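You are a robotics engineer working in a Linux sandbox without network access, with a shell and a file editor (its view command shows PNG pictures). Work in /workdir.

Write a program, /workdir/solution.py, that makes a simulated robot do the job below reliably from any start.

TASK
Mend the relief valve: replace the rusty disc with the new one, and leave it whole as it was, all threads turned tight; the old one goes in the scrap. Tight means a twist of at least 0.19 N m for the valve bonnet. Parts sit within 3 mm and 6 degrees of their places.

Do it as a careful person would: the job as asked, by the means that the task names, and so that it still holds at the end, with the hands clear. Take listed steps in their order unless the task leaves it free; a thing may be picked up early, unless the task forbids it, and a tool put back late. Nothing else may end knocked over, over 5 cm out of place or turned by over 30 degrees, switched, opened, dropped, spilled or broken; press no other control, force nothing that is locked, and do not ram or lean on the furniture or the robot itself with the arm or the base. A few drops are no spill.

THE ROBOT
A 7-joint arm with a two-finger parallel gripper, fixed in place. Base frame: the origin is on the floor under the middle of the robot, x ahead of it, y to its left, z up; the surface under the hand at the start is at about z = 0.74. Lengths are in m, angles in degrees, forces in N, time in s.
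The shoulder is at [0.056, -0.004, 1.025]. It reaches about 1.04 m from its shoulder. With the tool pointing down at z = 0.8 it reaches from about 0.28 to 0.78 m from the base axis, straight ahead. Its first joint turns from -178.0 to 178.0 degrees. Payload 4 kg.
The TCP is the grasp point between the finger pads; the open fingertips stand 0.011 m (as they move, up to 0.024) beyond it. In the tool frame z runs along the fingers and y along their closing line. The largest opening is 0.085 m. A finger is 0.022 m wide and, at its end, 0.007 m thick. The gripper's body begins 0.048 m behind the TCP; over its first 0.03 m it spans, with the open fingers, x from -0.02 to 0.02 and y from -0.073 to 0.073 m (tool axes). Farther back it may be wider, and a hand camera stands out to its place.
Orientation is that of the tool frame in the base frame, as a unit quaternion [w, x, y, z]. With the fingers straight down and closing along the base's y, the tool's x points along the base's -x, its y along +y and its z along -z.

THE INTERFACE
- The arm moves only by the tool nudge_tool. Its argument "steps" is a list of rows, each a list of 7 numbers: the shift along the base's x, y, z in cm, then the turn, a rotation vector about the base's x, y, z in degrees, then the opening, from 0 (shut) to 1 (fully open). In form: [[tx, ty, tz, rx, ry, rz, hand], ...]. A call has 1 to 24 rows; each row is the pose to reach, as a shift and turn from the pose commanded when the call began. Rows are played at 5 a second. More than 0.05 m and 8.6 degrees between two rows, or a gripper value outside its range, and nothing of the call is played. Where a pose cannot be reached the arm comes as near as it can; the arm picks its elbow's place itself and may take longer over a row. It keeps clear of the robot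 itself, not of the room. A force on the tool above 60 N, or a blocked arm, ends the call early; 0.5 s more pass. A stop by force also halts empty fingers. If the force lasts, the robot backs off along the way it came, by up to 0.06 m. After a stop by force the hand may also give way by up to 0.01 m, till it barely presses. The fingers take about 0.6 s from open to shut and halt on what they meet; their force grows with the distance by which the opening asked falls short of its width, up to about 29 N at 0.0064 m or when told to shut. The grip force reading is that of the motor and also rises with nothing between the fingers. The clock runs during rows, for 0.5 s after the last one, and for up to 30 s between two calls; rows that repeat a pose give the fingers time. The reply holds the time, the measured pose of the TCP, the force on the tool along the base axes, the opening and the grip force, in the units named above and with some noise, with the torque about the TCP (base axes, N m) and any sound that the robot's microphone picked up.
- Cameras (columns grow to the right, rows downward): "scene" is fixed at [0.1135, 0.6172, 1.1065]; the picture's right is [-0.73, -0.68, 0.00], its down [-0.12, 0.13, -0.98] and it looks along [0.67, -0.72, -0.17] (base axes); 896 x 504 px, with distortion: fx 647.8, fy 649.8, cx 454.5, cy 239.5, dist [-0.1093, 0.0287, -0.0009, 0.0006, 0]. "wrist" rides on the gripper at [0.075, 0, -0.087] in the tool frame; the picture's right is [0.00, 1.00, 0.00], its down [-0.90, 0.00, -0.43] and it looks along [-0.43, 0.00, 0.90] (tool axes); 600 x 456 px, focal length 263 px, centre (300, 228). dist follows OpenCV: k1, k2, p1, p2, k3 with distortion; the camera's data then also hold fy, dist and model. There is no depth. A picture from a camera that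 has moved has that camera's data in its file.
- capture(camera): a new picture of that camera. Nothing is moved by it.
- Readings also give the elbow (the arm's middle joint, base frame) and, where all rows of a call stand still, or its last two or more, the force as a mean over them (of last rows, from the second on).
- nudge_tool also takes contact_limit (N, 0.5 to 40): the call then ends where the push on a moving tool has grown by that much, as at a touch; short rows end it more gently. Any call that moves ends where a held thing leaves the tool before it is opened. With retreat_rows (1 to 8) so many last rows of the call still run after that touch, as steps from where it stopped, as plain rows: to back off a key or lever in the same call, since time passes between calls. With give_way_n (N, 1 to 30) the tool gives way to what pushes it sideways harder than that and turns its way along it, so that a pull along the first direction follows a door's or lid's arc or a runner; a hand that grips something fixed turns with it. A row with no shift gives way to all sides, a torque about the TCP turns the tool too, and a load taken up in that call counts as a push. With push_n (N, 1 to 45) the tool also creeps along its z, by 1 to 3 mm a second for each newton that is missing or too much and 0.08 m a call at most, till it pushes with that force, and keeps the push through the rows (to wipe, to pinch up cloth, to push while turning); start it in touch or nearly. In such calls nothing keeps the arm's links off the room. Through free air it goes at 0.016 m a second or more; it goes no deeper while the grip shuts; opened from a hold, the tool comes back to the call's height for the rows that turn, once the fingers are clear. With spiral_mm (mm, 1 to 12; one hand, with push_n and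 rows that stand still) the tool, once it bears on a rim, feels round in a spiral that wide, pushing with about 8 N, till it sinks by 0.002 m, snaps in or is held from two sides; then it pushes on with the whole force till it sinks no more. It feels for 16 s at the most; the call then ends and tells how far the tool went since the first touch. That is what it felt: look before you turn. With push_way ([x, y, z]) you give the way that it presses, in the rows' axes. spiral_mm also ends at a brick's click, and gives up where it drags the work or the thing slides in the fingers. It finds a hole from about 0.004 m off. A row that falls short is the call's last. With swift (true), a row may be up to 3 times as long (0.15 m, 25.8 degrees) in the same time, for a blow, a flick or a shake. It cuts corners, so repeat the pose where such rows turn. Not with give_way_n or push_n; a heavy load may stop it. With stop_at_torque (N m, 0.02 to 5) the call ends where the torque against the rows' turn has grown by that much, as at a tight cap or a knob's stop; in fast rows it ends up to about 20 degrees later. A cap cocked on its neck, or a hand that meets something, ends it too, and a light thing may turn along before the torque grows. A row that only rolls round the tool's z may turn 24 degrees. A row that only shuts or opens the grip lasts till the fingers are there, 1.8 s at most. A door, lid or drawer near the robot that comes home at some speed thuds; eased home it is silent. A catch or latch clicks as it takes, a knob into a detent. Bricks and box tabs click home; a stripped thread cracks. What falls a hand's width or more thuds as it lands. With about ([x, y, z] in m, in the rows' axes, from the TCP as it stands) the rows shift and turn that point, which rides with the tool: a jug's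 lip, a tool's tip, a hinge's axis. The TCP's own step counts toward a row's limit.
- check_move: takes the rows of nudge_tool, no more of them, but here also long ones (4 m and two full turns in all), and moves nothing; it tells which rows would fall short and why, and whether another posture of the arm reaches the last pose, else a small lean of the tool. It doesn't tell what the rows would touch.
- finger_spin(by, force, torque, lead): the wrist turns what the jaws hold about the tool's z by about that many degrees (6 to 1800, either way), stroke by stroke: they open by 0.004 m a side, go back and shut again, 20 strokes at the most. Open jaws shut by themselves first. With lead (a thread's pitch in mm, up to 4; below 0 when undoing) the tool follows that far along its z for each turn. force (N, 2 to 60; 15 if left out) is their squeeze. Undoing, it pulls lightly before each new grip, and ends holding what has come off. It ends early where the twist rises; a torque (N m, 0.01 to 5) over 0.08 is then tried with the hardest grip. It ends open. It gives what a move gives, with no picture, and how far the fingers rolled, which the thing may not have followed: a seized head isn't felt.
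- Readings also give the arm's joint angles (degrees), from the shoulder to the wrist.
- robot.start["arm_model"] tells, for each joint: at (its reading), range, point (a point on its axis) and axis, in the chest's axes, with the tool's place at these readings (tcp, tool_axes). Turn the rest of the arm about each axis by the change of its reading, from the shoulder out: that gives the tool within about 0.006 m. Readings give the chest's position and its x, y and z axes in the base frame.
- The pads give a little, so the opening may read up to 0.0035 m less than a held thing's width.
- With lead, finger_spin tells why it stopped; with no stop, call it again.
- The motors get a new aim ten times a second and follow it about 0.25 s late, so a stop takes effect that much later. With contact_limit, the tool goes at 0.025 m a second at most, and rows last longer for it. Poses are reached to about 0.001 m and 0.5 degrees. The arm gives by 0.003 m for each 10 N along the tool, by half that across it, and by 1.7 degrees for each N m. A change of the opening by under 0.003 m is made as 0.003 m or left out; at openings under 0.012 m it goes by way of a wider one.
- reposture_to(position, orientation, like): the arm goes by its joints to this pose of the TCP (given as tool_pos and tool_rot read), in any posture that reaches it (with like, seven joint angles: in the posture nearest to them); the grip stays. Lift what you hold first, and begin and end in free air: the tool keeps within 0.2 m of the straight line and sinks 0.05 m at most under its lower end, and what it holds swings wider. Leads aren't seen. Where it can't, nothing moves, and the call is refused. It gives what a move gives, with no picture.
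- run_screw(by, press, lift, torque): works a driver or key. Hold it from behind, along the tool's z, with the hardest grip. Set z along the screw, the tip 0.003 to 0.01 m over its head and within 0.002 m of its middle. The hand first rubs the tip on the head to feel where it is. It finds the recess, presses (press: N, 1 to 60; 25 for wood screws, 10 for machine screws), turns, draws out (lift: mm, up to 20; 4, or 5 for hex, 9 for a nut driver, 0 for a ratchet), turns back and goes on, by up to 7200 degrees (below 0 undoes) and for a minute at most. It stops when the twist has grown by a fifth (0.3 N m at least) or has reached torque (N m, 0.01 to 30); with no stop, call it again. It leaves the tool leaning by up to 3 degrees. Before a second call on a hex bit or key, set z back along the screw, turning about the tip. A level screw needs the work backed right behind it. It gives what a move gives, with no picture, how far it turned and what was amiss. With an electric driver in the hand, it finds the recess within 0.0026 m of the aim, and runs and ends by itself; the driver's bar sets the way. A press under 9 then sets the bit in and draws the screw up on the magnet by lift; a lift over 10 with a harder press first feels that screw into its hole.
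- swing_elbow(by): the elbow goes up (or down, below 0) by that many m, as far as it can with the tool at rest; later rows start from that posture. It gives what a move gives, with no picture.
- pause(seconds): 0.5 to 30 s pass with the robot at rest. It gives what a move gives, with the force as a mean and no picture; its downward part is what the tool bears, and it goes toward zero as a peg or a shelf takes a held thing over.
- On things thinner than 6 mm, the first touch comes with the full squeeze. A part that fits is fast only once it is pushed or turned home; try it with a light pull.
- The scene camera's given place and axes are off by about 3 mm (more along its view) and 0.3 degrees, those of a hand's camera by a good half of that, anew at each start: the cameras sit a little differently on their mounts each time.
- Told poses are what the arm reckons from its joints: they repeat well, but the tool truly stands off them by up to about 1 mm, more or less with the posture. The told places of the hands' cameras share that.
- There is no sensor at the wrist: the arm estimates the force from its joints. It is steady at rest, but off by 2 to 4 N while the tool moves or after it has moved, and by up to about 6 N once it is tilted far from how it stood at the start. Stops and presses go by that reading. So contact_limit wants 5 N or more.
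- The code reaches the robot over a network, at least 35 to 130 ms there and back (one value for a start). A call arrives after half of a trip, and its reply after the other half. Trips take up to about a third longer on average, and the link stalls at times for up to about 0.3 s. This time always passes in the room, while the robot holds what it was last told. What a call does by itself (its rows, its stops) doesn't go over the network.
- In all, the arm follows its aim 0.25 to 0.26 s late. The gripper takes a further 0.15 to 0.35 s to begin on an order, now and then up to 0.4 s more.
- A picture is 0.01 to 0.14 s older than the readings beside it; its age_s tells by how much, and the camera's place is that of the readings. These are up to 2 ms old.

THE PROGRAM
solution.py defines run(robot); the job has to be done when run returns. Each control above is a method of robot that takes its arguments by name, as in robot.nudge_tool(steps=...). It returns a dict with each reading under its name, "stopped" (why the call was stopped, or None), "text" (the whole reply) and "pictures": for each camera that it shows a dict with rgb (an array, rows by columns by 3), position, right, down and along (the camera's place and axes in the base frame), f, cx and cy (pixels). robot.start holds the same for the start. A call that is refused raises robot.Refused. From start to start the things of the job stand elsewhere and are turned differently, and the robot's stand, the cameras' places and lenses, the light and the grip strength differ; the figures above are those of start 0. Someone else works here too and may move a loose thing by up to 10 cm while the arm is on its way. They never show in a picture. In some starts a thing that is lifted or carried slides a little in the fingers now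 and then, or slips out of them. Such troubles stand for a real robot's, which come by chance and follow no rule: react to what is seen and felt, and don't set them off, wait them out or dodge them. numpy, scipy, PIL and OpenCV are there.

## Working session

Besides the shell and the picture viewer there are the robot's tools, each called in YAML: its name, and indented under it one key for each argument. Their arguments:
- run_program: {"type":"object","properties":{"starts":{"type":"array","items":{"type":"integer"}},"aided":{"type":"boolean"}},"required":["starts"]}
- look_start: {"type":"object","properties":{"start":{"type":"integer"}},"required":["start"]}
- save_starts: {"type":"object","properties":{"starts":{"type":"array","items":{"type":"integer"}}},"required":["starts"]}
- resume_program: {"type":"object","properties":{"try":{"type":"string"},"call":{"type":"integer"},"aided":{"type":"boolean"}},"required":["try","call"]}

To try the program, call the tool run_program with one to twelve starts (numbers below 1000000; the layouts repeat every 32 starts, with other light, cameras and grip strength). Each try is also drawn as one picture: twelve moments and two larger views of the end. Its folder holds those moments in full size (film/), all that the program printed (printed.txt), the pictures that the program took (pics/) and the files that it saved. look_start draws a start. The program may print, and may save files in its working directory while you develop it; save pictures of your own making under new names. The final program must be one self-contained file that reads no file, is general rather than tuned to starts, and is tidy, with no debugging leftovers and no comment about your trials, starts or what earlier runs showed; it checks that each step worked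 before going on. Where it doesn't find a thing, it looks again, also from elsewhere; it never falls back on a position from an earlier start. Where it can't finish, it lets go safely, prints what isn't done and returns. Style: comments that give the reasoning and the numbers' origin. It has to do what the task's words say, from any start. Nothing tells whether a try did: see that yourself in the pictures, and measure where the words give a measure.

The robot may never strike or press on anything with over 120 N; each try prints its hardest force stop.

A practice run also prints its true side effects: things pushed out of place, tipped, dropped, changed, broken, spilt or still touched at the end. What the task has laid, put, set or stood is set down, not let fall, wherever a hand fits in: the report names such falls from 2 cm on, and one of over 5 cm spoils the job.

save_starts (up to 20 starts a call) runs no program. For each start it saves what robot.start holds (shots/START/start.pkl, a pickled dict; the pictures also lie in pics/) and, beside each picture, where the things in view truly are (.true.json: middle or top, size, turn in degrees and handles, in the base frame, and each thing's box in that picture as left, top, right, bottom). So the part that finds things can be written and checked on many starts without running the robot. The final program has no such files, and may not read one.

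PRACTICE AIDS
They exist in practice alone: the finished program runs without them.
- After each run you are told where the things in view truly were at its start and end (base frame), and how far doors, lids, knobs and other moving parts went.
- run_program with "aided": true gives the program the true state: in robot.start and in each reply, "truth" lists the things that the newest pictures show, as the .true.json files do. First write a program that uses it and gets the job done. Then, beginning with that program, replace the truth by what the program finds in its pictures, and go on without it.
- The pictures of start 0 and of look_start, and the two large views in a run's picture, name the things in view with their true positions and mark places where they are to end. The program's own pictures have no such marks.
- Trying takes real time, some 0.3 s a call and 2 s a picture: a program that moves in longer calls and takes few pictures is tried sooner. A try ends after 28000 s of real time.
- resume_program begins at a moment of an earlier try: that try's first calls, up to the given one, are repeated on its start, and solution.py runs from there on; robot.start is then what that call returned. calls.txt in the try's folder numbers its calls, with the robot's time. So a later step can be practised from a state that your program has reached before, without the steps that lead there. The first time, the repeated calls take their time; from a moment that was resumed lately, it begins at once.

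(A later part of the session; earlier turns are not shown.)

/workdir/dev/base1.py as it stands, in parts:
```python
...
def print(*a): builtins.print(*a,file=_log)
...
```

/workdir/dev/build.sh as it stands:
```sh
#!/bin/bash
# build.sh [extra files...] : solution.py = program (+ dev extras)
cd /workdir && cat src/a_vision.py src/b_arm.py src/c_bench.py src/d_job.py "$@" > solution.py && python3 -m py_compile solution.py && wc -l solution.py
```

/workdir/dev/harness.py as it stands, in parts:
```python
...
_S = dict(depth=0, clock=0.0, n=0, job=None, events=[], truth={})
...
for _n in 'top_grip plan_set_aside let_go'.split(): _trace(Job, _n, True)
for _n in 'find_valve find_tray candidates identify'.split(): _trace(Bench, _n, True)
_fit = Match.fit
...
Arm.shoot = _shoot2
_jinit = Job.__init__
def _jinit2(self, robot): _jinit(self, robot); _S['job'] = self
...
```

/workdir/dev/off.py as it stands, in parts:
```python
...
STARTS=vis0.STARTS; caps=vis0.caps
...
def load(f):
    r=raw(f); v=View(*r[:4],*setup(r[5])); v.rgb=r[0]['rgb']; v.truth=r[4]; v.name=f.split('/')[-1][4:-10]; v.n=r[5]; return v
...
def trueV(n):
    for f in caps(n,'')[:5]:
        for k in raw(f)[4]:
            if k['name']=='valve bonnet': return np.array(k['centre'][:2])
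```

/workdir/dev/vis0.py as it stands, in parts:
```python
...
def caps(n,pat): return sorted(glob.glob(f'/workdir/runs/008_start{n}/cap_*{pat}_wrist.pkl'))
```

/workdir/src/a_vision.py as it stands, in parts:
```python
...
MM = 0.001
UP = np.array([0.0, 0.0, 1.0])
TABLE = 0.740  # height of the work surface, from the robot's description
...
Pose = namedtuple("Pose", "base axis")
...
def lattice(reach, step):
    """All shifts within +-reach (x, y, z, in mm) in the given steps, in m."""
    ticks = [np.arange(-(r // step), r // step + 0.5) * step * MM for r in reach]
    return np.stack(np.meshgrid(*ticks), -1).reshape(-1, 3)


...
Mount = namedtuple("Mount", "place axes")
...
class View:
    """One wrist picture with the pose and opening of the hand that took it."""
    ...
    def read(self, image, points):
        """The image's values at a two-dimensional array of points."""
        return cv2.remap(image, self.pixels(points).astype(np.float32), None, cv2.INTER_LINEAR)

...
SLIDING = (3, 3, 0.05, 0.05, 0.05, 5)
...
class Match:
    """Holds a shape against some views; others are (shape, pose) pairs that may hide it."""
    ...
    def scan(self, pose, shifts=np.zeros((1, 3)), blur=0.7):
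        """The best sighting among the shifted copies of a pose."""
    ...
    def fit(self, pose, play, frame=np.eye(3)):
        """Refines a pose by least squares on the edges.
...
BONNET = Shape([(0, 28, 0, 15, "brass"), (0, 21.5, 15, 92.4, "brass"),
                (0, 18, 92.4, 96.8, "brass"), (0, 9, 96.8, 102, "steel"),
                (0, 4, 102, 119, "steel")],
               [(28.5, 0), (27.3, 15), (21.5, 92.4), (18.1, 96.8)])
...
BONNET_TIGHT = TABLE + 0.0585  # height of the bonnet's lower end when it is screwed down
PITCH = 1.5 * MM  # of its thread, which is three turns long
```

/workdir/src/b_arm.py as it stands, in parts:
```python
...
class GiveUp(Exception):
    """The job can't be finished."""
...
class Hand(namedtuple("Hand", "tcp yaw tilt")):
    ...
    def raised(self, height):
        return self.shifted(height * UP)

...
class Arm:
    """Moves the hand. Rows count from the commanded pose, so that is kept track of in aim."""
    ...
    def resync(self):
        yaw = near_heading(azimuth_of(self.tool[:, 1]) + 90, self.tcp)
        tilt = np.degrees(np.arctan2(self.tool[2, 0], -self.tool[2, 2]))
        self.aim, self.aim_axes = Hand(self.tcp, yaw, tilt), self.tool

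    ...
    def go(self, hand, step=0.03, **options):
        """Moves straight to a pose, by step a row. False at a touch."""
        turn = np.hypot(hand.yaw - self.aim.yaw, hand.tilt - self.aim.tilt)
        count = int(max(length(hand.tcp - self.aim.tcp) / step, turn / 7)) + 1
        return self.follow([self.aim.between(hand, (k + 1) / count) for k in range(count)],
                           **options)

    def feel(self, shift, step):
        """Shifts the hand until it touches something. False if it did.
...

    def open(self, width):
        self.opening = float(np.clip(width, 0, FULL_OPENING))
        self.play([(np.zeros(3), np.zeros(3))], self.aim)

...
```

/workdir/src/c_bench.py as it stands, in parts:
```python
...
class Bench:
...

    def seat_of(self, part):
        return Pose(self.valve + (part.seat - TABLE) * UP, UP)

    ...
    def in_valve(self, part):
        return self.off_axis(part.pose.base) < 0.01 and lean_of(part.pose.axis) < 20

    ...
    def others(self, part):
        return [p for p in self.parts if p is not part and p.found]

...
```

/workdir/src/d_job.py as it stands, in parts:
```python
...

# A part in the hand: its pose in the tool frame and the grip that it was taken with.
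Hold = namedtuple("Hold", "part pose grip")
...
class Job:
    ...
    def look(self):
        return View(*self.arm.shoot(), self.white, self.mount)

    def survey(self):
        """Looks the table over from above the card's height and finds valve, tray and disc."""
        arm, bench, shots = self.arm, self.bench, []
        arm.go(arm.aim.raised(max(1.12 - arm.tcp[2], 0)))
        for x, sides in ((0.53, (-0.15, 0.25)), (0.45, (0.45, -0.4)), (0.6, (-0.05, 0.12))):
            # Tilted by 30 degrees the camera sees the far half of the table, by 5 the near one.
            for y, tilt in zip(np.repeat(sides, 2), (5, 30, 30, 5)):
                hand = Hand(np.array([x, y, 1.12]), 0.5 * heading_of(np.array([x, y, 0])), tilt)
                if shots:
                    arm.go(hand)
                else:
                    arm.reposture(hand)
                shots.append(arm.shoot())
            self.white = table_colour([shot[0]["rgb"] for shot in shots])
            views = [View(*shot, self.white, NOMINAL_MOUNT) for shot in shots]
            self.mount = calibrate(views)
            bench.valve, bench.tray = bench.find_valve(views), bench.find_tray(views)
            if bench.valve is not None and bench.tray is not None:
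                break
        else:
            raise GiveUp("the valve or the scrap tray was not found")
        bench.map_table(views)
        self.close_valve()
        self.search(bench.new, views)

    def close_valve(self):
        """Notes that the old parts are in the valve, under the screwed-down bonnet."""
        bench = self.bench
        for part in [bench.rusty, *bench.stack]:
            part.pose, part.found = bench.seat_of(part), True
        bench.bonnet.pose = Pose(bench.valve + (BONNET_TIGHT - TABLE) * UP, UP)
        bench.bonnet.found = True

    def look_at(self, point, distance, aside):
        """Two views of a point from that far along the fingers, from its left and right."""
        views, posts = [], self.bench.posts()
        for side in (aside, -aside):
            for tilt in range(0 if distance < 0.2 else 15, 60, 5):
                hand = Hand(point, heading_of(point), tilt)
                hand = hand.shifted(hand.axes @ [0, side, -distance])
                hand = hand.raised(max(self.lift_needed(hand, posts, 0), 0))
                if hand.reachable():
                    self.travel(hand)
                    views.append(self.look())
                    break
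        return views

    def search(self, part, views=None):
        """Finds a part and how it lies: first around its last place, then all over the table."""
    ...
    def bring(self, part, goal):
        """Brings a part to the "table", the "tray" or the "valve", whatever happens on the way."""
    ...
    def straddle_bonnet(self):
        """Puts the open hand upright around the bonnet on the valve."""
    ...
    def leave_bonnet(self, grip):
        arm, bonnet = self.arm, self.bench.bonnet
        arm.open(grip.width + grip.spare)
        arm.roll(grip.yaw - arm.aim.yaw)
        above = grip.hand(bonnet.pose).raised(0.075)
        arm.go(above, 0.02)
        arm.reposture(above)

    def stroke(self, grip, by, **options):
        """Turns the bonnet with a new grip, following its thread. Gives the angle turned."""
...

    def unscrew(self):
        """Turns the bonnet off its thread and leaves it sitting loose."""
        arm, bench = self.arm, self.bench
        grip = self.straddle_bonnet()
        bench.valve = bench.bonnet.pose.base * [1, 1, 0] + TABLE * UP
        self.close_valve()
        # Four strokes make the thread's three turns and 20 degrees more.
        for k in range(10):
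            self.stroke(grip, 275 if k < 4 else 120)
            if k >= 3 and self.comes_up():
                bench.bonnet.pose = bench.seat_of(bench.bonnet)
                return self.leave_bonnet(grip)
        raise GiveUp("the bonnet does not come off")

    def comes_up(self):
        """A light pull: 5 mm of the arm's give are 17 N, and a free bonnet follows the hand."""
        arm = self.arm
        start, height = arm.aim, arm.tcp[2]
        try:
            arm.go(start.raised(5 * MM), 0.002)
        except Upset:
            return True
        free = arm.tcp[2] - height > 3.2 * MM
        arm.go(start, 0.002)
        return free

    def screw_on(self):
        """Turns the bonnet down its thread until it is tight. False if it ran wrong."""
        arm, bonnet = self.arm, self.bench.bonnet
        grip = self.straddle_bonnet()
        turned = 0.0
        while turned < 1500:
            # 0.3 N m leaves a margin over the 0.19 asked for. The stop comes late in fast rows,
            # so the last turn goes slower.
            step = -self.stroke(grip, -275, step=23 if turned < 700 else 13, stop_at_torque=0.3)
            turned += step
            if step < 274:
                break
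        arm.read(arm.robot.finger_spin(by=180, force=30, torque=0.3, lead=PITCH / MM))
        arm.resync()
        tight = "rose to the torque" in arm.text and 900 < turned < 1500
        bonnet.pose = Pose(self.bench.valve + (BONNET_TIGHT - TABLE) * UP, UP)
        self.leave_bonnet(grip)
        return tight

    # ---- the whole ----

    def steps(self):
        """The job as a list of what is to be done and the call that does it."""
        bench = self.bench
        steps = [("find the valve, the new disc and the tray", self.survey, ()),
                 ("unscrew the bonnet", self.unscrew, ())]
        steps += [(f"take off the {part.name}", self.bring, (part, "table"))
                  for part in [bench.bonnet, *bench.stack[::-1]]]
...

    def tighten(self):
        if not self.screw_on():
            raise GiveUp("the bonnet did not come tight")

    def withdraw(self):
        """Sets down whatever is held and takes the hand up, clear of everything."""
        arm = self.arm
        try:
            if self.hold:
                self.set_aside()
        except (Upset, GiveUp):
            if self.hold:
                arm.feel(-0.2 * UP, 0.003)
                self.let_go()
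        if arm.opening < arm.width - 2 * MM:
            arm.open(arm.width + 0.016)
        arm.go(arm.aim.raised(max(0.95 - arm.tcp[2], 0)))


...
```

```bash
cd /workdir; for s in 0 2; do awk '/> insert/{f=1} /> bring|> screw_on/{f=0} f' runs/009_start$s/log.txt | grep -v truth | sed 's/J \[[^]]*\]//' | cut -c1-130 | head -125; done | head -130
```

```text
 368.6    > insert
 368.6      > travel H([0.7192 0.0986 0.8889] 4 0.1)
 369.9        . nudge 3  [0.7048, 0.162, 0.8567] F [-0.5, 0.1, -0.1] Mz -0.02 w 0.0068 
 371.5        . nudge 5  [0.7197, 0.0989, 0.889] F [0.0, -0.7, -1.5] Mz 0.01 w 0.0068 
 374.2      . nudge 10 G [0.7304, 0.0507, 0.8889] F [0.1, 0.2, -1.3] Mz 0.01 w 0.0068 
 374.2      > check_hold
 375.3        view 50 [0.7299 0.0501 0.8888] w 0.0068
 375.3        fit [v50] S(P([0.7295 0.05   0.8174] lean 0.2 az -138) e0.65 c0.72 n78 m2.8) moved [-0.  -0.2  0. ]
 375.3      < check_hold = True cpu 0.1
 376.5      . nudge 2  [0.7298, 0.0501, 0.8884] F [-0.2, 0.1, -0.9] Mz 0.01 w 0.0068 
 381.6      . nudge 22 G [0.7299, 0.0502, 0.8564] F [0.4, -0.8, -1.3] Mz 0.08 w 0.0068 
 382.6      . nudge 2 G [0.7302, 0.0503, 0.8553] F [-0.1, -0.5, 2.3] Mz 0.08 w 0.0068 
 383.8        . nudge 1  [0.7297, 0.0497, 0.8533] F [0.5, -0.5, -0.6] Mz 0.08 w 0.0289 
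 383.8      < let_go = new disc cpu 0.0
 384.9      view 51 [0.7297 0.0497 0.8535] w 0.0289
 384.9      fit [v51] S(P([0.7299 0.0504 0.784 ] lean 0.0 az -130) e0.61 c0.82 n136 m3.9) moved [0.  0.3 0. ]
 407.1    > insert
 407.1      > travel H([0.6875 0.0895 0.9377] 4 -0.2)
 408.4        . nudge 3  [0.5706, 0.2003, 0.8266] F [0.9, -0.5, -3.0] Mz 0.02 w 0.0184 
 411.2        . nudge 11  [0.6875, 0.0904, 0.9375] F [-0.4, -0.1, -1.2] Mz -0.07 w 0.0184 
 414.4      . nudge 12 G [0.7288, 0.0509, 0.9374] F [1.3, 0.6, -2.6] Mz -0.07 w 0.0184 
 414.4      > check_hold
 415.5        view 55 [0.7288 0.0508 0.9379] w 0.0184
 415.5        fit [v55] S(P([0.7289 0.0507 0.8967] lean 0.0 az 88) e0.63 c1.00 n185 m5.8) moved [-0. -0.  0.]
 415.5      < check_hold = True cpu 0.1
 416.8      . nudge 2  [0.7297, 0.0499, 0.938] F [1.5, 0.2, -2.8] Mz -0.13 w 0.0184 
 417.8      . nudge 2  [0.7293, 0.05, 0.9379] F [1.5, -0.1, -2.9] Mz -0.14 w 0.0184 
 422.8      . nudge 22 G [0.7287, 0.0503, 0.9049] F [0.2, 0.1, -3.1] Mz 0.01 w 0.0184 
 427.9      . nudge 22 G [0.729, 0.05, 0.872] F [0.2, -1.0, -2.1] Mz 0.11 w 0.0184 
 432.9      . nudge 22 G [0.7293, 0.05, 0.8412] F [-0.2, -0.3, 1.6] Mz -0.23 w 0.0184 
 433.7      . nudge 1 G [0.7293, 0.05, 0.8412] F [-0.4, -0.4, 3.1] Mz -0.22 w 0.0184 
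 435.8        . nudge 1  [0.7293, 0.05, 0.8413] F [0.8, -0.5, 0.0] Mz -0.09 w 0.042 
 435.8      < let_go = spindle guide cpu 0.0
 436.9      view 56 [0.7293 0.05   0.8412] w 0.0420
 436.9      fit [v56] S(P([0.7295 0.05   0.8   ] lean 0.0 az -40) e0.54 c1.00 n226 m5.2) moved [ 0.2 -0.1  0. ]
 459.1    > insert
 459.1      > travel H([0.7057 0.005  0.9204] 4 0.0)
 460.3        . nudge 3  [0.6306, -0.1402, 0.8094] F [1.3, -0.9, -1.0] Mz -0.24 w 0.0312 
 463.4        . nudge 11  [0.7054, 0.0059, 0.9204] F [0.7, -1.0, -1.8] Mz -0.13 w 0.0312 
 466.2      . nudge 11 G [0.7288, 0.0504, 0.9202] F [0.4, -0.6, -0.5] Mz -0.03 w 0.0312 
 466.2      > check_hold
 467.4        view 60 [0.7288 0.0505 0.9202] w 0.0312
 467.4        fit [v60] S(P([0.7289 0.0506 0.8963] lean 0.4 az -81) e0.54 c1.00 n198 m4.8) moved [-0. -0. -0.]
 467.4      < check_hold = True cpu 0.1
 468.6      . nudge 2  [0.7294, 0.0497, 0.9199] F [0.9, -0.1, -0.6] Mz -0.05 w 0.0312 
 469.6      . nudge 2  [0.7293, 0.0498, 0.92] F [0.9, -0.2, -0.5] Mz -0.05 w 0.0312 
 474.7      . nudge 22 G [0.7292, 0.0498, 0.8877] F [0.3, -0.4, 0.1] Mz -0.17 w 0.0312 
 479.7      . nudge 22 G [0.7297, 0.0504, 0.8553] F [0.3, -0.9, -0.8] Mz -0.07 w 0.0312 
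 481.2      . nudge 4 G [0.7297, 0.0504, 0.8519] F [0.5, 0.1, 2.6] Mz -0.06 w 0.0312 
 482.4        . nudge 1  [0.7291, 0.0499, 0.8491] F [0.6, 0.3, 0.0] Mz -0.14 w 0.0543 
 482.4      < let_go = lower spring plate cpu 0.0
 483.5      view 61 [0.7293 0.05   0.8494] w 0.0543
 483.5      fit [v61] S(P([0.7296 0.0502 0.828 ] lean 0.0 az -10) e0.60 c0.93 n208 m5.4) moved [-0.3  0.1 -0. ]
 505.6    > insert
 505.6      > travel H([0.6875 0.023  0.9261] 4 0.1)
 506.8        . nudge 3  [0.5601, -0.0604, 0.8151] F [1.3, -0.8, -1.5] Mz -0.13 w 0.0283 
 509.7        . nudge 11  [0.6868, 0.0232, 0.927] F [0.3, -0.9, -1.6] Mz 0.02 w 0.0283 
 512.3      . nudge 10 G [0.7287, 0.0505, 0.9259] F [0.9, -0.5, -0.6] Mz -0.05 w 0.0283 
 512.3      > check_hold
 513.5        view 65 [0.7286 0.0504 0.9264] w 0.0283
 513.5        fit [v65] S(P([0.7294 0.0506 0.8969] lean 0.3 az -110) e0.51 c0.87 n158 m3.4) moved [-0.1  0.   0. ]
 513.5      < check_hold = True cpu 0.1
 514.7      . nudge 2  [0.7286, 0.0504, 0.9262] F [1.0, -0.5, -0.6] Mz -0.06 w 0.0283 
 515.7      . nudge 2  [0.7276, 0.0496, 0.9272] F [1.6, -0.5, -1.3] Mz -0.1 w 0.0283 
 516.8      . nudge 2  [0.729, 0.0497, 0.9263] F [1.3, -0.6, -1.3] Mz -0.09 w 0.0283 
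 517.8      . nudge 2  [0.729, 0.0498, 0.9267] F [1.4, -0.6, -1.2] Mz -0.09 w 0.0283 
 522.8      . nudge 22 G [0.7287, 0.0502, 0.894] F [1.6, -0.4, 0.0] Mz 0.02 w 0.0283 
 527.7      . nudge 21 G [0.7286, 0.0502, 0.8665] F [-1.1, -0.3, 5.1] Mz 0.04 w 0.0283 
 529.4        . nudge 1  [0.7284, 0.0503, 0.8664] F [-0.1, -0.1, 0.9] Mz 0.03 w 0.0503 
 529.4      < let_go = spring cpu 0.0
 530.5      view 66 [0.7285 0.0503 0.8666] w 0.0503
 530.5      fit [v66] S(P([0.7292 0.0503 0.837 ] lean 0.0 az 155) e0.63 c0.92 n170 m5.2) moved [-0.1  0.2  0. ]
 550.0    > insert
 550.0      > travel H([0.6979 0.0107 0.9216] 4 0.0)
 551.3        . nudge 3  [0.6413, -0.0593, 0.8168] F [-1.0, -0.8, -1.8] Mz -0.1 w 0.0312 
 553.4        . nudge 7  [0.6973, 0.0113, 0.922] F [0.8, -0.9, 0.3] Mz 0.05 w 0.0312 
 556.2      . nudge 11 G [0.7292, 0.0509, 0.9222] F [1.2, -0.3, -1.4] Mz -0.06 w 0.0312 
 556.2      > check_hold
 557.3        view 70 [0.7292 0.0507 0.9219] w 0.0312
 557.3        fit [v70] S(P([0.7289 0.0504 0.8968] lean 0.7 az 110) e0.57 c1.00 n126 m4.1) moved [0.1 0.1 0. ]
 557.3      < check_hold = True cpu 0.1
 558.6      . nudge 2  [0.7292, 0.0507, 0.9218] F [1.3, -0.4, -1.1] Mz -0.05 w 0.0312 
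 559.7      . nudge 2  [0.7298, 0.0501, 0.9212] F [1.2, -0.6, -1.5] Mz -0.05 w 0.0312 
 560.7      . nudge 2  [0.7299, 0.0502, 0.9213] F [1.0, -0.5, -1.5] Mz -0.04 w 0.0312 
 561.8      . nudge 2  [0.7299, 0.0517, 0.9224] F [1.1, -0.1, -1.7] Mz -0.11 w 0.0312 
 566.6      . nudge 21 G [0.73, 0.0507, 0.895] F [-1.2, -0.4, 2.7] Mz 0.05 w 0.0312 
 568.2        . nudge 1  [0.73, 0.0508, 0.895] F [-0.3, 0.0, -1.4] Mz 0.06 w 0.054 
 568.2      < let_go = upper spring plate cpu 0.0
 569.4      view 71 [0.73   0.0508 0.8951] w 0.0540
 569.4      fit [v71] S(P([0.7295 0.0505 0.87  ] lean 0.0 az -25) e0.62 c1.00 n147 m5.1) moved [ 0.2 -0.2  0. ]
 590.5    > insert
 590.5      > travel H([0.6665 0.0587 0.9763] 4 5.2)
 592.0        . nudge 4  [0.5892, 0.0702, 0.8868] F [0.6, -1.2, -4.0] Mz -0.18 w 0.0424 
 593.8        . nudge 6  [0.6657, 0.0587, 0.9759] F [-0.2, 0.2, -4.8] Mz -0.25 w 0.0424 
 597.0      . nudge 13 G [0.7283, 0.0499, 0.9764] F [-0.1, 0.3, -4.9] Mz -0.01 w 0.0424 
 597.0      > check_hold
 598.2        view 75 [0.7283 0.0503 0.9764] w 0.0424
 598.2        fit [v75] S(P([0.7285 0.0507 0.8966] lean 0.3 az -57) e0.53 c0.87 n287 m4.9) moved [-0. -0.  0.]
 598.2      < check_hold = True cpu 0.1
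 599.4      . nudge 2  [0.7289, 0.0495, 0.9759] F [-0.3, 0.5, -4.5] Mz 0.01 w 0.0424 
 600.5      . nudge 2  [0.7289, 0.0496, 0.9762] F [-0.4, 0.5, -4.6] Mz 0.02 w 0.0424 
 605.5      . nudge 22 G [0.7292, 0.049, 0.9431] F [0.8, -1.0, -3.8] Mz 0.16 w 0.0424 
 610.6      . nudge 22 G [0.7292, 0.05, 0.9112] F [-0.1, -1.7, -3.5] Mz 0.15 w 0.0424 
 615.4      . nudge 21 G [0.7289, 0.05, 0.883] F [-0.5, -1.4, 2.4] Mz 0.0 w 0.042 
 617.5        . nudge 1  [0.7289, 0.05, 0.8833] F [1.2, -1.4, -0.1] Mz 0.02 w 0.0648 
 617.5      < let_go = bonnet cpu 0.0
 618.6      view 76 [0.7289 0.05   0.883 ] w 0.0648
 618.6      fit [v76] S(P([0.7293 0.05   0.803 ] lean 0.0 az -160) e0.57 c0.86 n293 m5.5) moved [-0.  -0.1  0. ]
 372.3    > insert
 372.3      > travel H([ 0.6904 -0.1098  0.8883] -13 -0.0)
 373.6        . nudge 3  [0.5421, 0.0947, 0.856] F [0.5, -1.3, -1.7] Mz 0.01 w 0.0067 
 377.5        . nudge 17  [0.6905, -0.1102, 0.9008] F [0.5, 0.2, -1.7] Mz 0.15 w 0.0067 
 378.3        . nudge 1  [0.6903, -0.1098, 0.8884] F [0.4, -0.2, -1.2] Mz 0.02 w 0.0067 
 380.9      . nudge 10 G [0.7198, -0.15, 0.8884] F [-1.3, -2.0, -1.6] Mz 0.07 w 0.0067 
 380.9      > check_hold
 381.9        view 50 [ 0.7198 -0.15    0.8884] w 0.0067
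 381.9        fit [v50] S(P([ 0.7198 -0.1498  0.8176] lean 0.1 az -131) e0.53 c0.79 n73 m2.3) moved [-0.1 -0.   0. ]
 381.9      < check_hold = True cpu 0.1
 383.0      . nudge 2  [0.7198, -0.15, 0.8883] F [-1.3, -2.0, -1.5] Mz 0.07 w 0.0067 
 384.0      . nudge 2  [0.7192, -0.1506, 0.888] F [-1.1, -1.8, -1.2] Mz 0.1 w 0.0067 
 384.9      . nudge 2  [0.7191, -0.1493, 0.8881] F [-0.9, -1.4, -1.4] Mz 0.21 w 0.0067 
 385.9      . nudge 2  [0.7192, -0.1494, 0.888] F [-0.9, -1.4, -1.4] Mz 0.21 w 0.0067 
 390.9      . nudge 22 G [0.7197, -0.1499, 0.856] F [0.6, -1.0, -1.2] Mz 0.29 w 0.0067 
 392.0      . nudge 3 G [0.7199, -0.1499, 0.8547] F [-0.4, -0.5, 2.0] Mz 0.31 w 0.0067 
 393.2        . nudge 1  [0.7191, -0.1505, 0.8517] F [0.1, -0.7, -1.2] Mz 0.14 w 0.0291 
 393.2      < let_go = new disc cpu 0.0
 394.2      view 51 [ 0.7191 -0.1506  0.8519] w 0.0291
 394.2      fit [v51] S(P([ 0.7197 -0.1499  0.784 ] lean 0.0 az 109) e0.56 c0.93 n141 m3.9) moved [ 0.2 -0.1 -0. ]
 410.7    > insert
 410.7      > travel H([ 0.6715 -0.1808  0.9386] -13 0.2)
```

```bash
cd /workdir; tail -22 runs/009_start2/calls.txt | cut -c1-150; grep -h -A0 -E "PULL|== pull" runs/008_start{0,1,2,4}/log.txt | cut -c1-150; python3 - <<'E'
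import pickle
d=pickle.load(open('/workdir/runs/009_start2/v078.pkl','rb')); print(d['truth'])
E
```

```text
475 655.6 s nudge_tool
476 660.7 s nudge_tool
477 661.6 s nudge_tool
478 662.6 s nudge_tool
479 663.6 s nudge_tool
480 664.5 s nudge_tool
481 665.7 s nudge_tool
482 671.6 s nudge_tool
483 672.7 s nudge_tool
484 677.8 s nudge_tool
485 678.9 s nudge_tool
486 683.9 s nudge_tool
487 685.1 s nudge_tool
488 690.1 s nudge_tool
489 691.5 s nudge_tool
490 696.6 s nudge_tool
491 708.5 s finger_spin
492 709.2 s nudge_tool
493 711.7 s nudge_tool
494 713.2 s nudge_tool
495 716.2 s reposture_to
496 717.0 s nudge_tool
== pull t 73.7 [0.73, 0.0502, 0.8838] err [ 0.   0.2 -7.9] F [3.0, 0.7, -13.8] M [0.13, 0.1, -0.04] w 0.0428 gf 28.5 J [-9, 68, -57, 37, 50, 90, 133] 
--
PULL 900 9.999999999998899e-05
--
== pull t 91.5 [0.7297, 0.0493, 0.8929] err [-0.3 -0.7 -0.1] F [1.0, -0.6, -3.8] M [0.07, 0.08, -0.08] w 0.042 gf 28.9 J [-9, 66, -55, 38, 48, 90, 134
--
PULL 1200 0.008500000000000063
--
== pull t 73.9 [0.7218, 0.0501, 0.8846] err [ 1.8  0.1 -7.1] F [4.4, -1.9, -9.7] M [0.3, -0.58, -0.11] w 0.0423 gf 30.9 J [-10, 66, -57, 41, 50, 89, 1
--
PULL 900 0.0
--
== pull t 91.3 [0.7203, 0.0502, 0.8919] err [ 0.3  0.2 -1.1] F [1.5, 0.0, -3.3] M [0.14, 0.27, -0.13] w 0.0428 gf 31.0 J [-8, 64, -48, 41, 42, 87, 134
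--
PULL 1200 0.006800000000000028
--
== pull t 72.5 [0.7197, -0.1498, 0.8852] err [-0.3  0.2 -6.5] F [1.8, 1.4, -8.7] M [0.36, 0.06, 0.02] w 0.0428 gf 25.0 J [-26, 68, -57, 36, 50, 90, 13
--
PULL 900 0.0
--
== pull t 89.8 [0.7205, -0.1503, 0.8913] err [ 0.5 -0.3 -1.7] F [0.4, -1.8, -5.6] M [0.26, 0.2, -0.19] w 0.042 gf 24.4 J [-26, 68, -57, 35, 50, 91, 13
--
PULL 1200 0.006699999999999928
--
== pull t 73.1 [0.6802, 0.1998, 0.8855] err [ 0.2 -0.2 -6.2] F [0.7, 0.1, -17.3] M [0.25, 0.02, -0.07] w 0.0428 gf 26.5 J [2, 64, -52, 46, 45, 86, 131
--
PULL 900 0.0007999999999999119
--
== pull t 90.1 [0.6795, 0.2002, 0.8935] err [-0.5  0.2  0.5] F [0.6, -0.2, -6.4] M [0.13, 0.17, 0.01] w 0.0424 gf 26.7 J [2, 63, -53, 46, 45, 86, 131]
--
PULL 1200 0.007899999999999907
[{'name': 'new disc', 'centre': [0.719, -0.15, 0.835], 'size': [0.029, 0.029, 0.103], 'yaw': 29.0, 'tilt': 0, 'foot_top_z': [0.784, 0.887]}, {'name': 'valve bonnet', 'centre': [0.72, -0.15, 0.862], 'size': [0.054, 0.062, 0.119], 'yaw': -159.0, 'tilt': 0, 'foot_top_z': [0.803, 0.922]}, {'name': 'rusty disc', 'centre': [0.711, 0.16, 0.796], 'size': [0.029, 0.029, 0.103], 'yaw': 117.0, 'tilt': 0, 'foot_top_z': [0.744, 0.847]}, {'name': 'scrap', 'top': [0.71, 0.16, 0.744], 'size': [0.148, 0.118], 'yaw': 90.0}, {'name': 'relief valve leaflet', 'centre': [0.433, -0.229, 0.873], 'size': [0.42, 0.193, 0.265], 'yaw': 83.0, 'tilt': 0, 'foot_top_z': [0.74, 1.005]}, {'name': 'scrap tray', 'centre': [0.71, 0.16, 0.755], 'size': [0.16, 0.13, 0.03], 'yaw': 90.0, 'tilt': 0, 'foot_top_z': [0.74, 0.77]}]
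```

```bash
cd /workdir; cat > solution.py <<'E'
import numpy as np
from scipy.spatial.transform import Rotation
def run(robot):
    def show(tag,r):
        w,x,y,z=r['tool_rot']; R=Rotation.from_quat([x,y,z,w]).as_matrix()
        t=[t for t in r.get('truth',[]) if t['name']=='valve bonnet']
        extra=[l[:60] for l in r['text'].split('\n') if 'stop' in l or 'sound' in l or 'crack' in l or 'rolled' in l]
        print(tag,'yaw %.1f'%np.degrees(np.arctan2(R[1,0],R[0,0])),'Mz',r['moment'][2],'Fz',r['contact_force'][2],'true',t and t[0]['yaw'],extra)
    g=0.034/0.085
    r=robot.nudge_tool(steps=[[0,0,-0.09*k/10,0,0,-21.5*k,g] for k in range(1,11)]); show('fast',r)
    for k in range(22):
        r=robot.nudge_tool(steps=[[0,0,0,0,0,-3,g]]*3); show(k,r)
        if r['moment'][2]>0.9: break
E
```

```text
(no output)
```

resume_program:
  try: "009_start2"
  call: 489
  aided: true

```text
start 2: the program ran to its end; ended at 721 s after 23 calls; force stops 0; side effects: relief bonnet is still touched; picture: runs/010_start2/film.png
truly, at the start (base frame, m): new disc middle [0.542, 0.095, 0.792], turned 53.0 degrees; valve bonnet middle [0.72, -0.15, 0.858], turned 90.0 degrees; scrap top [0.71, 0.16, 0.744], turned 90.0 degrees; scrap tray middle [0.71, 0.16, 0.755], turned 90.0 degrees
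truly, at the end (base frame, m): valve bonnet middle [0.72, -0.15, 0.858], turned -160.0 degrees; rusty disc middle [0.711, 0.16, 0.796], turned 117.0 degrees; scrap top [0.71, 0.16, 0.744], turned 90.0 degrees; relief valve leaflet middle [0.433, -0.229, 0.873], turned 83.0 degrees; scrap tray middle [0.71, 0.16, 0.755], turned 90.0 degrees
fast yaw -90.3 Mz -0.01 Fz -0.6 true -115.0 []
0 yaw -93.1 Mz 0.09 Fz -0.5 true -118.0 []
1 yaw -96.1 Mz 0.07 Fz -0.4 true -121.0 []
2 yaw -99.1 Mz 0.05 Fz -1.0 true -124.0 []
3 yaw -102.1 Mz 0.02 Fz -1.1 true -127.0 []
4 yaw -105.3 Mz 0.13 Fz -0.3 true -130.0 []
5 yaw -108.1 Mz -0.01 Fz 0.3 true -133.0 []
6 yaw -111.0 Mz 0.13 Fz 0.2 true -135.0 []
7 yaw -113.9 Mz 0.32 Fz 0.0 true -137.0 []
8 yaw -117.1 Mz 0.23 Fz 0.1 true -140.0 []
9 yaw -120.0 Mz 0.2 Fz 0.5 true -143.0 []
10 yaw -122.5 Mz 0.36 Fz 0.6 true -145.0 []
11 yaw -125.6 Mz 0.25 Fz 0.8 true -148.0 []
12 yaw -128.8 Mz 0.42 Fz 0.7 true -151.0 []
13 yaw -131.4 Mz 0.5 Fz -0.2 true -153.0 []
14 yaw -134.5 Mz 0.3 Fz -0.2 true -156.0 []
15 yaw -137.5 Mz 0.39 Fz -0.9 true -159.0 []
16 yaw -140.2 Mz 0.6 Fz -0.7 true -160.0 []
17 yaw -143.7 Mz 0.4 Fz -0.7 true -160.0 []
18 yaw -146.8 Mz 0.4 Fz -0.4 true -160.0 []
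19 yaw -149.9 Mz 0.38 Fz -0.2 true -160.0 []
20 yaw -152.9 Mz 0.17 Fz 0.4 true -160.0 []
21 yaw -156.1 Mz -0.01 Fz -0.4 true -160.0 []
```

```bash
cd /workdir; cat > solution.py <<'E'
import numpy as np
from scipy.spatial.transform import Rotation
def run(robot):
    def show(tag,r):
        w,x,y,z=r['tool_rot']; R=Rotation.from_quat([x,y,z,w]).as_matrix()
        c=robot.capture(camera='wrist')
        t=[t for t in c.get('truth',[]) if t['name']=='valve bonnet']
        extra=[l[:70] for l in r['text'].split('\n') if 'stop' in l or 'sound' in l or 'crack' in l or 'rolled' in l or 'stroke' in l]
        print(tag,r['clock'],'yaw %.1f'%np.degrees(np.arctan2(R[1,0],R[0,0])),'Mz',r['moment'][2],'Fz',r['contact_force'][2],'w',r['grip_width'],'gf',r['grip_force'],'true',t and t[0]['yaw'],extra)
    g=0.034/0.085
    r=robot.nudge_tool(steps=[[0,0,-0.07*k/10,0,0,-16*k,g] for k in range(1,11)]); show('fast',r)
    for k in range(3):
        r=robot.finger_spin(by=180,force=30,torque=0.3,lead=1.5); show('spin',r)
    r=robot.nudge_tool(steps=[[0,0,0,0,0,20*k,0.7] for k in range(1,5)]); show('back',r)
    r=robot.nudge_tool(steps=[[0,0,0,0,0,0,0]]); show('shut',r)
    r=robot.nudge_tool(steps=[[0,0,0,0,0,-3*k,0] for k in range(1,11)],stop_at_torque=0.5); show('snug',r)
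    r=robot.nudge_tool(steps=[[0,0,0,0,0,-23*k,0] for k in range(1,3)]); show('fast slip',r)
    r=robot.finger_spin(by=90,force=60,torque=1.5,lead=1.5); show('spin hard',r)
E
```

```text
(no output)
```

resume_program:
  try: "009_start2"
  call: 489
  aided: true

```text
start 2: the program ran to its end; ended at 752 s after 18 calls; force stops 0; side effects: none; picture: runs/011_start2/film.png
truly, at the start (base frame, m): new disc middle [0.542, 0.095, 0.792], turned 53.0 degrees; valve bonnet middle [0.72, -0.15, 0.858], turned 90.0 degrees; scrap top [0.71, 0.16, 0.744], turned 90.0 degrees; scrap tray middle [0.71, 0.16, 0.755], turned 90.0 degrees
truly, at the end (base frame, m): valve bonnet middle [0.72, -0.15, 0.858], turned -160.0 degrees; rusty disc middle [0.711, 0.16, 0.796], turned 117.0 degrees; scrap top [0.71, 0.16, 0.744], turned 90.0 degrees; relief valve leaflet middle [0.433, -0.229, 0.873], turned 83.0 degrees; scrap tray middle [0.71, 0.16, 0.755], turned 90.0 degrees
fast 694.4 yaw -35.0 Mz 0.06 Fz 0.5 w 0.0423 gf 20.5 true -61.0 []
spin 710.3 yaw -77.4 Mz 0.07 Fz -1.8 w 0.0647 gf 0.1 true -160.0 ['fingers rolled: 92.0', 'strokes: 3', 'stopped: the twist at the wrist rose to the torque asked for']
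spin 723.1 yaw -80.2 Mz 0.19 Fz -0.5 w 0.0647 gf 0.1 true -160.0 ['fingers rolled: 1.0', 'strokes: 2', 'stopped: the twist at the wrist rose to the torque asked for']
spin 736.4 yaw -94.2 Mz 0.09 Fz -0.9 w 0.0652 gf 0.0 true -160.0 ['fingers rolled: 1.0', 'strokes: 2', 'stopped: the twist at the wrist rose to the torque asked for']
back 738.2 yaw -14.0 Mz 0.13 Fz 0.8 w 0.0599 gf 0.2 true -160.0 []
shut 739.9 yaw -14.2 Mz 0.15 Fz 0.7 w 0.0428 gf 24.5 true -160.0 []
snug 743.4 yaw -43.9 Mz 0.16 Fz 0.5 w 0.0423 gf 23.6 true -160.0 []
fast slip 744.6 yaw -90.3 Mz 0.24 Fz 0.4 w 0.0423 gf 24.0 true -160.0 []
spin hard 751.9 yaw 179.9 Mz 0.08 Fz -0.7 w 0.0644 gf 0.1 true -160.0 ['fingers rolled: 90.0', 'strokes: 2']
```

```bash
cd /workdir; cat >> dev/off.py <<'E'
def vload(run,k):
    d=pickle.load(open('/workdir/runs/%s/v%03d.pkl'%(run,k),'rb'))
    if d['mount'] is None: d2=pickle.load(open('/workdir/runs/%s/v%03d.pkl'%(run,7),'rb')); d['white'],d['mount']=d2['white'],d2['mount']
    v=View(*d['shot'],d['white'],Mount(*d['mount'])); v.rgb=d['shot'][0]['rgb']; v.truth=d['truth']; v.d=d; v.no=k; return v
E
cat > /tmp/t.py <<'E'
exec(open('/workdir/dev/off.py').read())
def height(v,V):
    m=Match(BONNET,[v]); r=m.scan(Pose(np.array([*V[:2],BONNET_TIGHT+0.002]),UP),lattice((0,0,5),0.5))
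    s=m.fit(r.pose,(0.5,0.5,3,0.05,0.05,5)); return '%.1f/%.1f(%.2f)'%((r.pose.base[2]-BONNET_TIGHT)*1e3,(s.pose.base[2]-BONNET_TIGHT)*1e3,s.edges)
for run in ('009_start0','009_start2'):
    V=vload(run,9).d['valve']
    print(run,[(k,height(vload(run,k),V)) for k in (7,8,9,10,76,77,78)])
for n in STARTS:
    v=load(caps(n,'bonlow')[0]); V=Match(BONNET,[v]).fit(Pose(np.array([*trueV(n),BONNET_TIGHT]),UP),SLIDING).pose.base
    print(n,[(load(f).name,height(load(f),V)) for f in caps(n,'bon_')[:1]+caps(n,'bonlow')+caps(n,'loose')+caps(n,'screw')+caps(n,'end')])
E
python3 /tmp/t.py
```

```text
009_start0 [(7, '0.0/-0.1(0.63)'), (8, '0.0/0.3(0.59)'), (9, '4.5/4.5(0.62)'), (10, '5.5/4.9(0.58)'), (76, '5.0/4.9(0.58)'), (77, '4.0/4.3(0.58)'), (78, '4.5/4.6(0.56)')]
009_start2 [(7, '-0.5/-0.0(0.58)'), (8, '0.0/0.4(0.52)'), (9, '4.0/4.1(0.55)'), (10, '4.0/4.6(0.53)'), (76, '4.5/4.9(0.54)'), (77, '4.5/4.2(0.57)'), (78, '4.5/4.9(0.52)')]
0 [('008_bonlow', '0.0/0.3(0.58)'), ('009_loose', '5.0/4.5(0.58)'), ('010_loose', '6.0/4.7(0.60)')]
1 [('008_bonlow', '0.0/-0.7(0.56)'), ('009_loose', '5.5/4.6(0.52)'), ('010_loose', '5.0/4.3(0.57)')]
2 [('008_bonlow', '0.0/0.2(0.57)'), ('009_loose', '5.0/4.8(0.53)'), ('010_loose', '5.0/4.7(0.57)'), ('095_screw', '4.0/3.6(0.54)'), ('096_screw', '2.5/2.3(0.54)'), ('097_screw', '1.5/1.3(0.54)'), ('098_screw', '1.0/0.6(0.52)'), ('099_end', '1.0/0.5(0.56)')]
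4 [('008_bonlow', '0.0/0.3(0.56)'), ('009_loose', '5.0/4.6(0.58)'), ('010_loose', '5.5/4.6(0.63)'), ('095_screw', '3.0/3.1(0.55)'), ('096_screw', '2.0/2.1(0.54)'), ('097_screw', '0.5/0.8(0.54)'), ('098_screw', '0.5/0.3(0.51)'), ('099_end', '0.0/-0.0(0.58)')]
5 [('008_bonlow', '0.5/0.5(0.55)'), ('009_loose', '6.5/5.0(0.57)'), ('010_loose', '6.0/4.8(0.58)')]
6 [('008_bonlow', '0.0/0.2(0.61)'), ('009_loose', '5.0/4.7(0.60)'), ('010_loose', '5.5/4.3(0.62)'), ('095_screw', '3.5/3.3(0.56)'), ('096_screw', '2.5/2.2(0.57)'), ('097_screw', '1.0/1.1(0.57)'), ('098_screw', '0.5/0.1(0.54)'), ('099_end', '0.5/-0.0(0.60)')]
7 [('008_bonlow', '0.0/0.4(0.55)'), ('009_loose', '6.0/5.2(0.58)'), ('010_loose', '6.5/5.0(0.60)')]
8 [('008_bonlow', '0.0/-0.5(0.59)'), ('009_loose', '5.0/4.0(0.60)'), ('010_loose', '5.5/4.2(0.62)')]
9 [('008_bonlow', '0.0/0.2(0.58)'), ('009_loose', '6.5/5.6(0.59)'), ('010_loose', '7.0/5.2(0.60)')]
10 [('008_bonlow', '0.0/0.2(0.57)'), ('009_loose', '6.0/5.1(0.57)'), ('010_loose', '6.5/5.3(0.61)'), ('095_screw', '3.5/3.7(0.56)'), ('096_screw', '2.5/2.7(0.56)'), ('097_screw', '1.5/1.5(0.56)'), ('098_screw', '1.5/0.8(0.51)'), ('099_end', '2.0/0.9(0.59)')]
12 [('008_bonlow', '0.0/0.1(0.60)'), ('009_loose', '5.5/4.6(0.59)'), ('010_loose', '7.0/5.4(0.62)')]
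19 [('008_bonlow', '0.5/0.5(0.62)'), ('009_loose', '6.5/5.8(0.61)'), ('010_loose', '7.0/5.5(0.63)'), ('095_screw', '3.5/3.9(0.60)'), ('096_screw', '2.0/2.6(0.59)'), ('097_screw', '1.5/1.3(0.59)'), ('098_screw', '2.0/1.0(0.56)'), ('099_end', '3.5/1.5(0.58)')]
```

```bash
cd /workdir; python3 - <<'E'
s=open('src/d_job.py').read()
a=s.index('    def unscrew(self):'); b=s.index('    # ---- the whole ----')
s=s[:a]+'''    def unscrew(self):
        """Turns the bonnet off its thread and leaves it sitting loose."""
        bench = self.bench
        grip = self.straddle_bonnet()
        # This close look, in the posture that the arm works in, gives the valve's axis best.
        bench.move_valve(bench.bonnet.pose.base)
        # Four strokes make the thread's three turns and 20 degrees more.
        for k in range(10):
            self.stroke(grip, 275 if k < 4 else 120)
            if k >= 3 and self.comes_up():
                bench.bonnet.pose = bench.seat_of(bench.bonnet)
                return self.leave_bonnet(grip)
        raise GiveUp("the bonnet does not come off")

    def comes_up(self):
        """A light pull of about 15 N: a free bonnet follows the hand, and one that is still in
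        its thread lets it rise by less than 1 mm."""
        arm = self.arm
        start, height = arm.aim, arm.tcp[2]
        try:
            arm.go(start.raised(7 * MM), 0.002)
        except Upset:  # it has slid out of the fingers, so it was free
            return True
        free = arm.tcp[2] - height > 3 * MM
        arm.go(start, 0.002)
        return free

    def screw_on(self):
        """Turns the bonnet down its thread until it is tight. False if it ran wrong."""
        arm, bench = self.arm, self.bench
        grip = self.straddle_bonnet()
        # Quick strokes up to 80 degrees before the thread's end. The torque reading wanders by
        # 0.2 N m, so it takes three strokes in a row without headway to mean a jam.
        turned, jams = 0.0, 0
        while turned < 970 and jams < 3:
            step = -self.stroke(grip, -min(275, 1000 - turned), stop_at_torque=TWIST)
            turned, jams = turned + step, jams + 1 if step < 30 else 0
        # The rest is done by feel, and has to be felt twice. Should weak fingers slip before
        # they reach the twist, a lower one that still is over the task's is asked for.
        felt = 0
        for twist in [TWIST] * 4 + [0.24] * 3 if jams < 3 else []:
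            felt = felt + 1 if arm.spin(180, twist, PITCH) else 0
            if felt == 2:
                break
        self.leave_bonnet(grip)
        # The bonnet goes down by 4.5 mm, and a picture tells its height to about 1 mm.
        match = bench.match(bench.bonnet, [self.look()])
        rough = match.scan(bench.seat_of(bench.bonnet), lattice((0, 0, 7), 0.5))
        seen = match.fit(rough.pose, (0.5, 0.5, 3, 0.05, 0.05, 5))
        bench.bonnet.pose = seen.pose
        return felt == 2 and seen.good and seen.pose.base[2] < BONNET_TIGHT + 2.2 * MM

    def tighten(self):
        """Screws the bonnet down; if it runs wrong, takes it off and sets it on afresh."""
        for _ in range(3):
            if self.screw_on():
                return
            self.unscrew()
            self.bring(self.bench.bonnet, "table")
            self.bring(self.bench.bonnet, "valve")
        raise GiveUp("the bonnet did not come tight")

'''+s[b:]
a=s.index('    def tighten(self):\n        if not'); b=s.index('    def withdraw')
s=s[:a]+s[b:]
a=s.index('    def close_valve(self):'); b=s.index('    def look_at')
s=s[:a]+s[b:]
s=s.replace("        self.close_valve()\n        self.search(bench.new","        bench.close_valve()\n        self.search(bench.new")
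s=s.replace('''# A part in the hand:''','''TWIST = 0.3  # N m; the task's 0.19 and a margin, and less than the fingers slip at

# A part in the hand:''')
open('src/d_job.py','w').write(s)
s=open('src/c_bench.py').read()
s=s.replace('''    def seat_of(self, part):''','''    def close_valve(self):
        """Notes that the old parts are in the valve, under the screwed-down bonnet."""
        for part in [self.rusty, *self.stack, self.bonnet]:
            part.pose, part.found = self.seat_of(part), True
        self.bonnet.pose = Pose(self.valve + (BONNET_TIGHT - TABLE) * UP, UP)

    def move_valve(self, point):
        """Corrects the place of the valve's axis, and of what sits on it."""
        shift = (point - self.valve) * [1, 1, 0]
        for part in self.others(self.bonnet):
            if self.in_valve(part):
                part.pose = Pose(part.pose.base + shift, UP)
        self.valve = self.valve + shift

    def seat_of(self, part):''')
open('src/c_bench.py','w').write(s)
s=open('src/b_arm.py').read()
s=s.replace('''    def open(self, width):''','''    def spin(self, by, torque, pitch):
        """Screws on what is between the fingers, by feel. True if the torque was reached."""
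        self.read(self.robot.finger_spin(by=by, force=30, torque=torque, lead=pitch / MM))
        self.opening = self.width
        self.resync()
        return "rose to the torque" in self.text

    def open(self, width):''')
open('src/b_arm.py','w').write(s)
s=open('dev/harness.py').read()
s=s.replace("_jinit = Job.__init__","""_play = Arm.play
def _play2(self, rows, end, **o):
    before = self.aim.tcp; r = _play(self, rows, end, **o)
    _bi.print('%.1f' % _S['clock'], len(rows), int(r), int('contact_limit' in o), *np.round((self.aim.tcp - before) * 1e3, 1), *np.round((self.tcp - self.aim.tcp) * 1e3, 1), file=_err)
    return r
Arm.play = _play2
_err = open('err.txt', 'w', buffering=1)
_jinit = Job.__init__""").replace("'find_valve find_tray candidates identify'","'find_valve find_tray identify'")
open('dev/harness.py','w').write(s)
E
dev/build.sh dev/harness.py
```

```text
1704 solution.py
```

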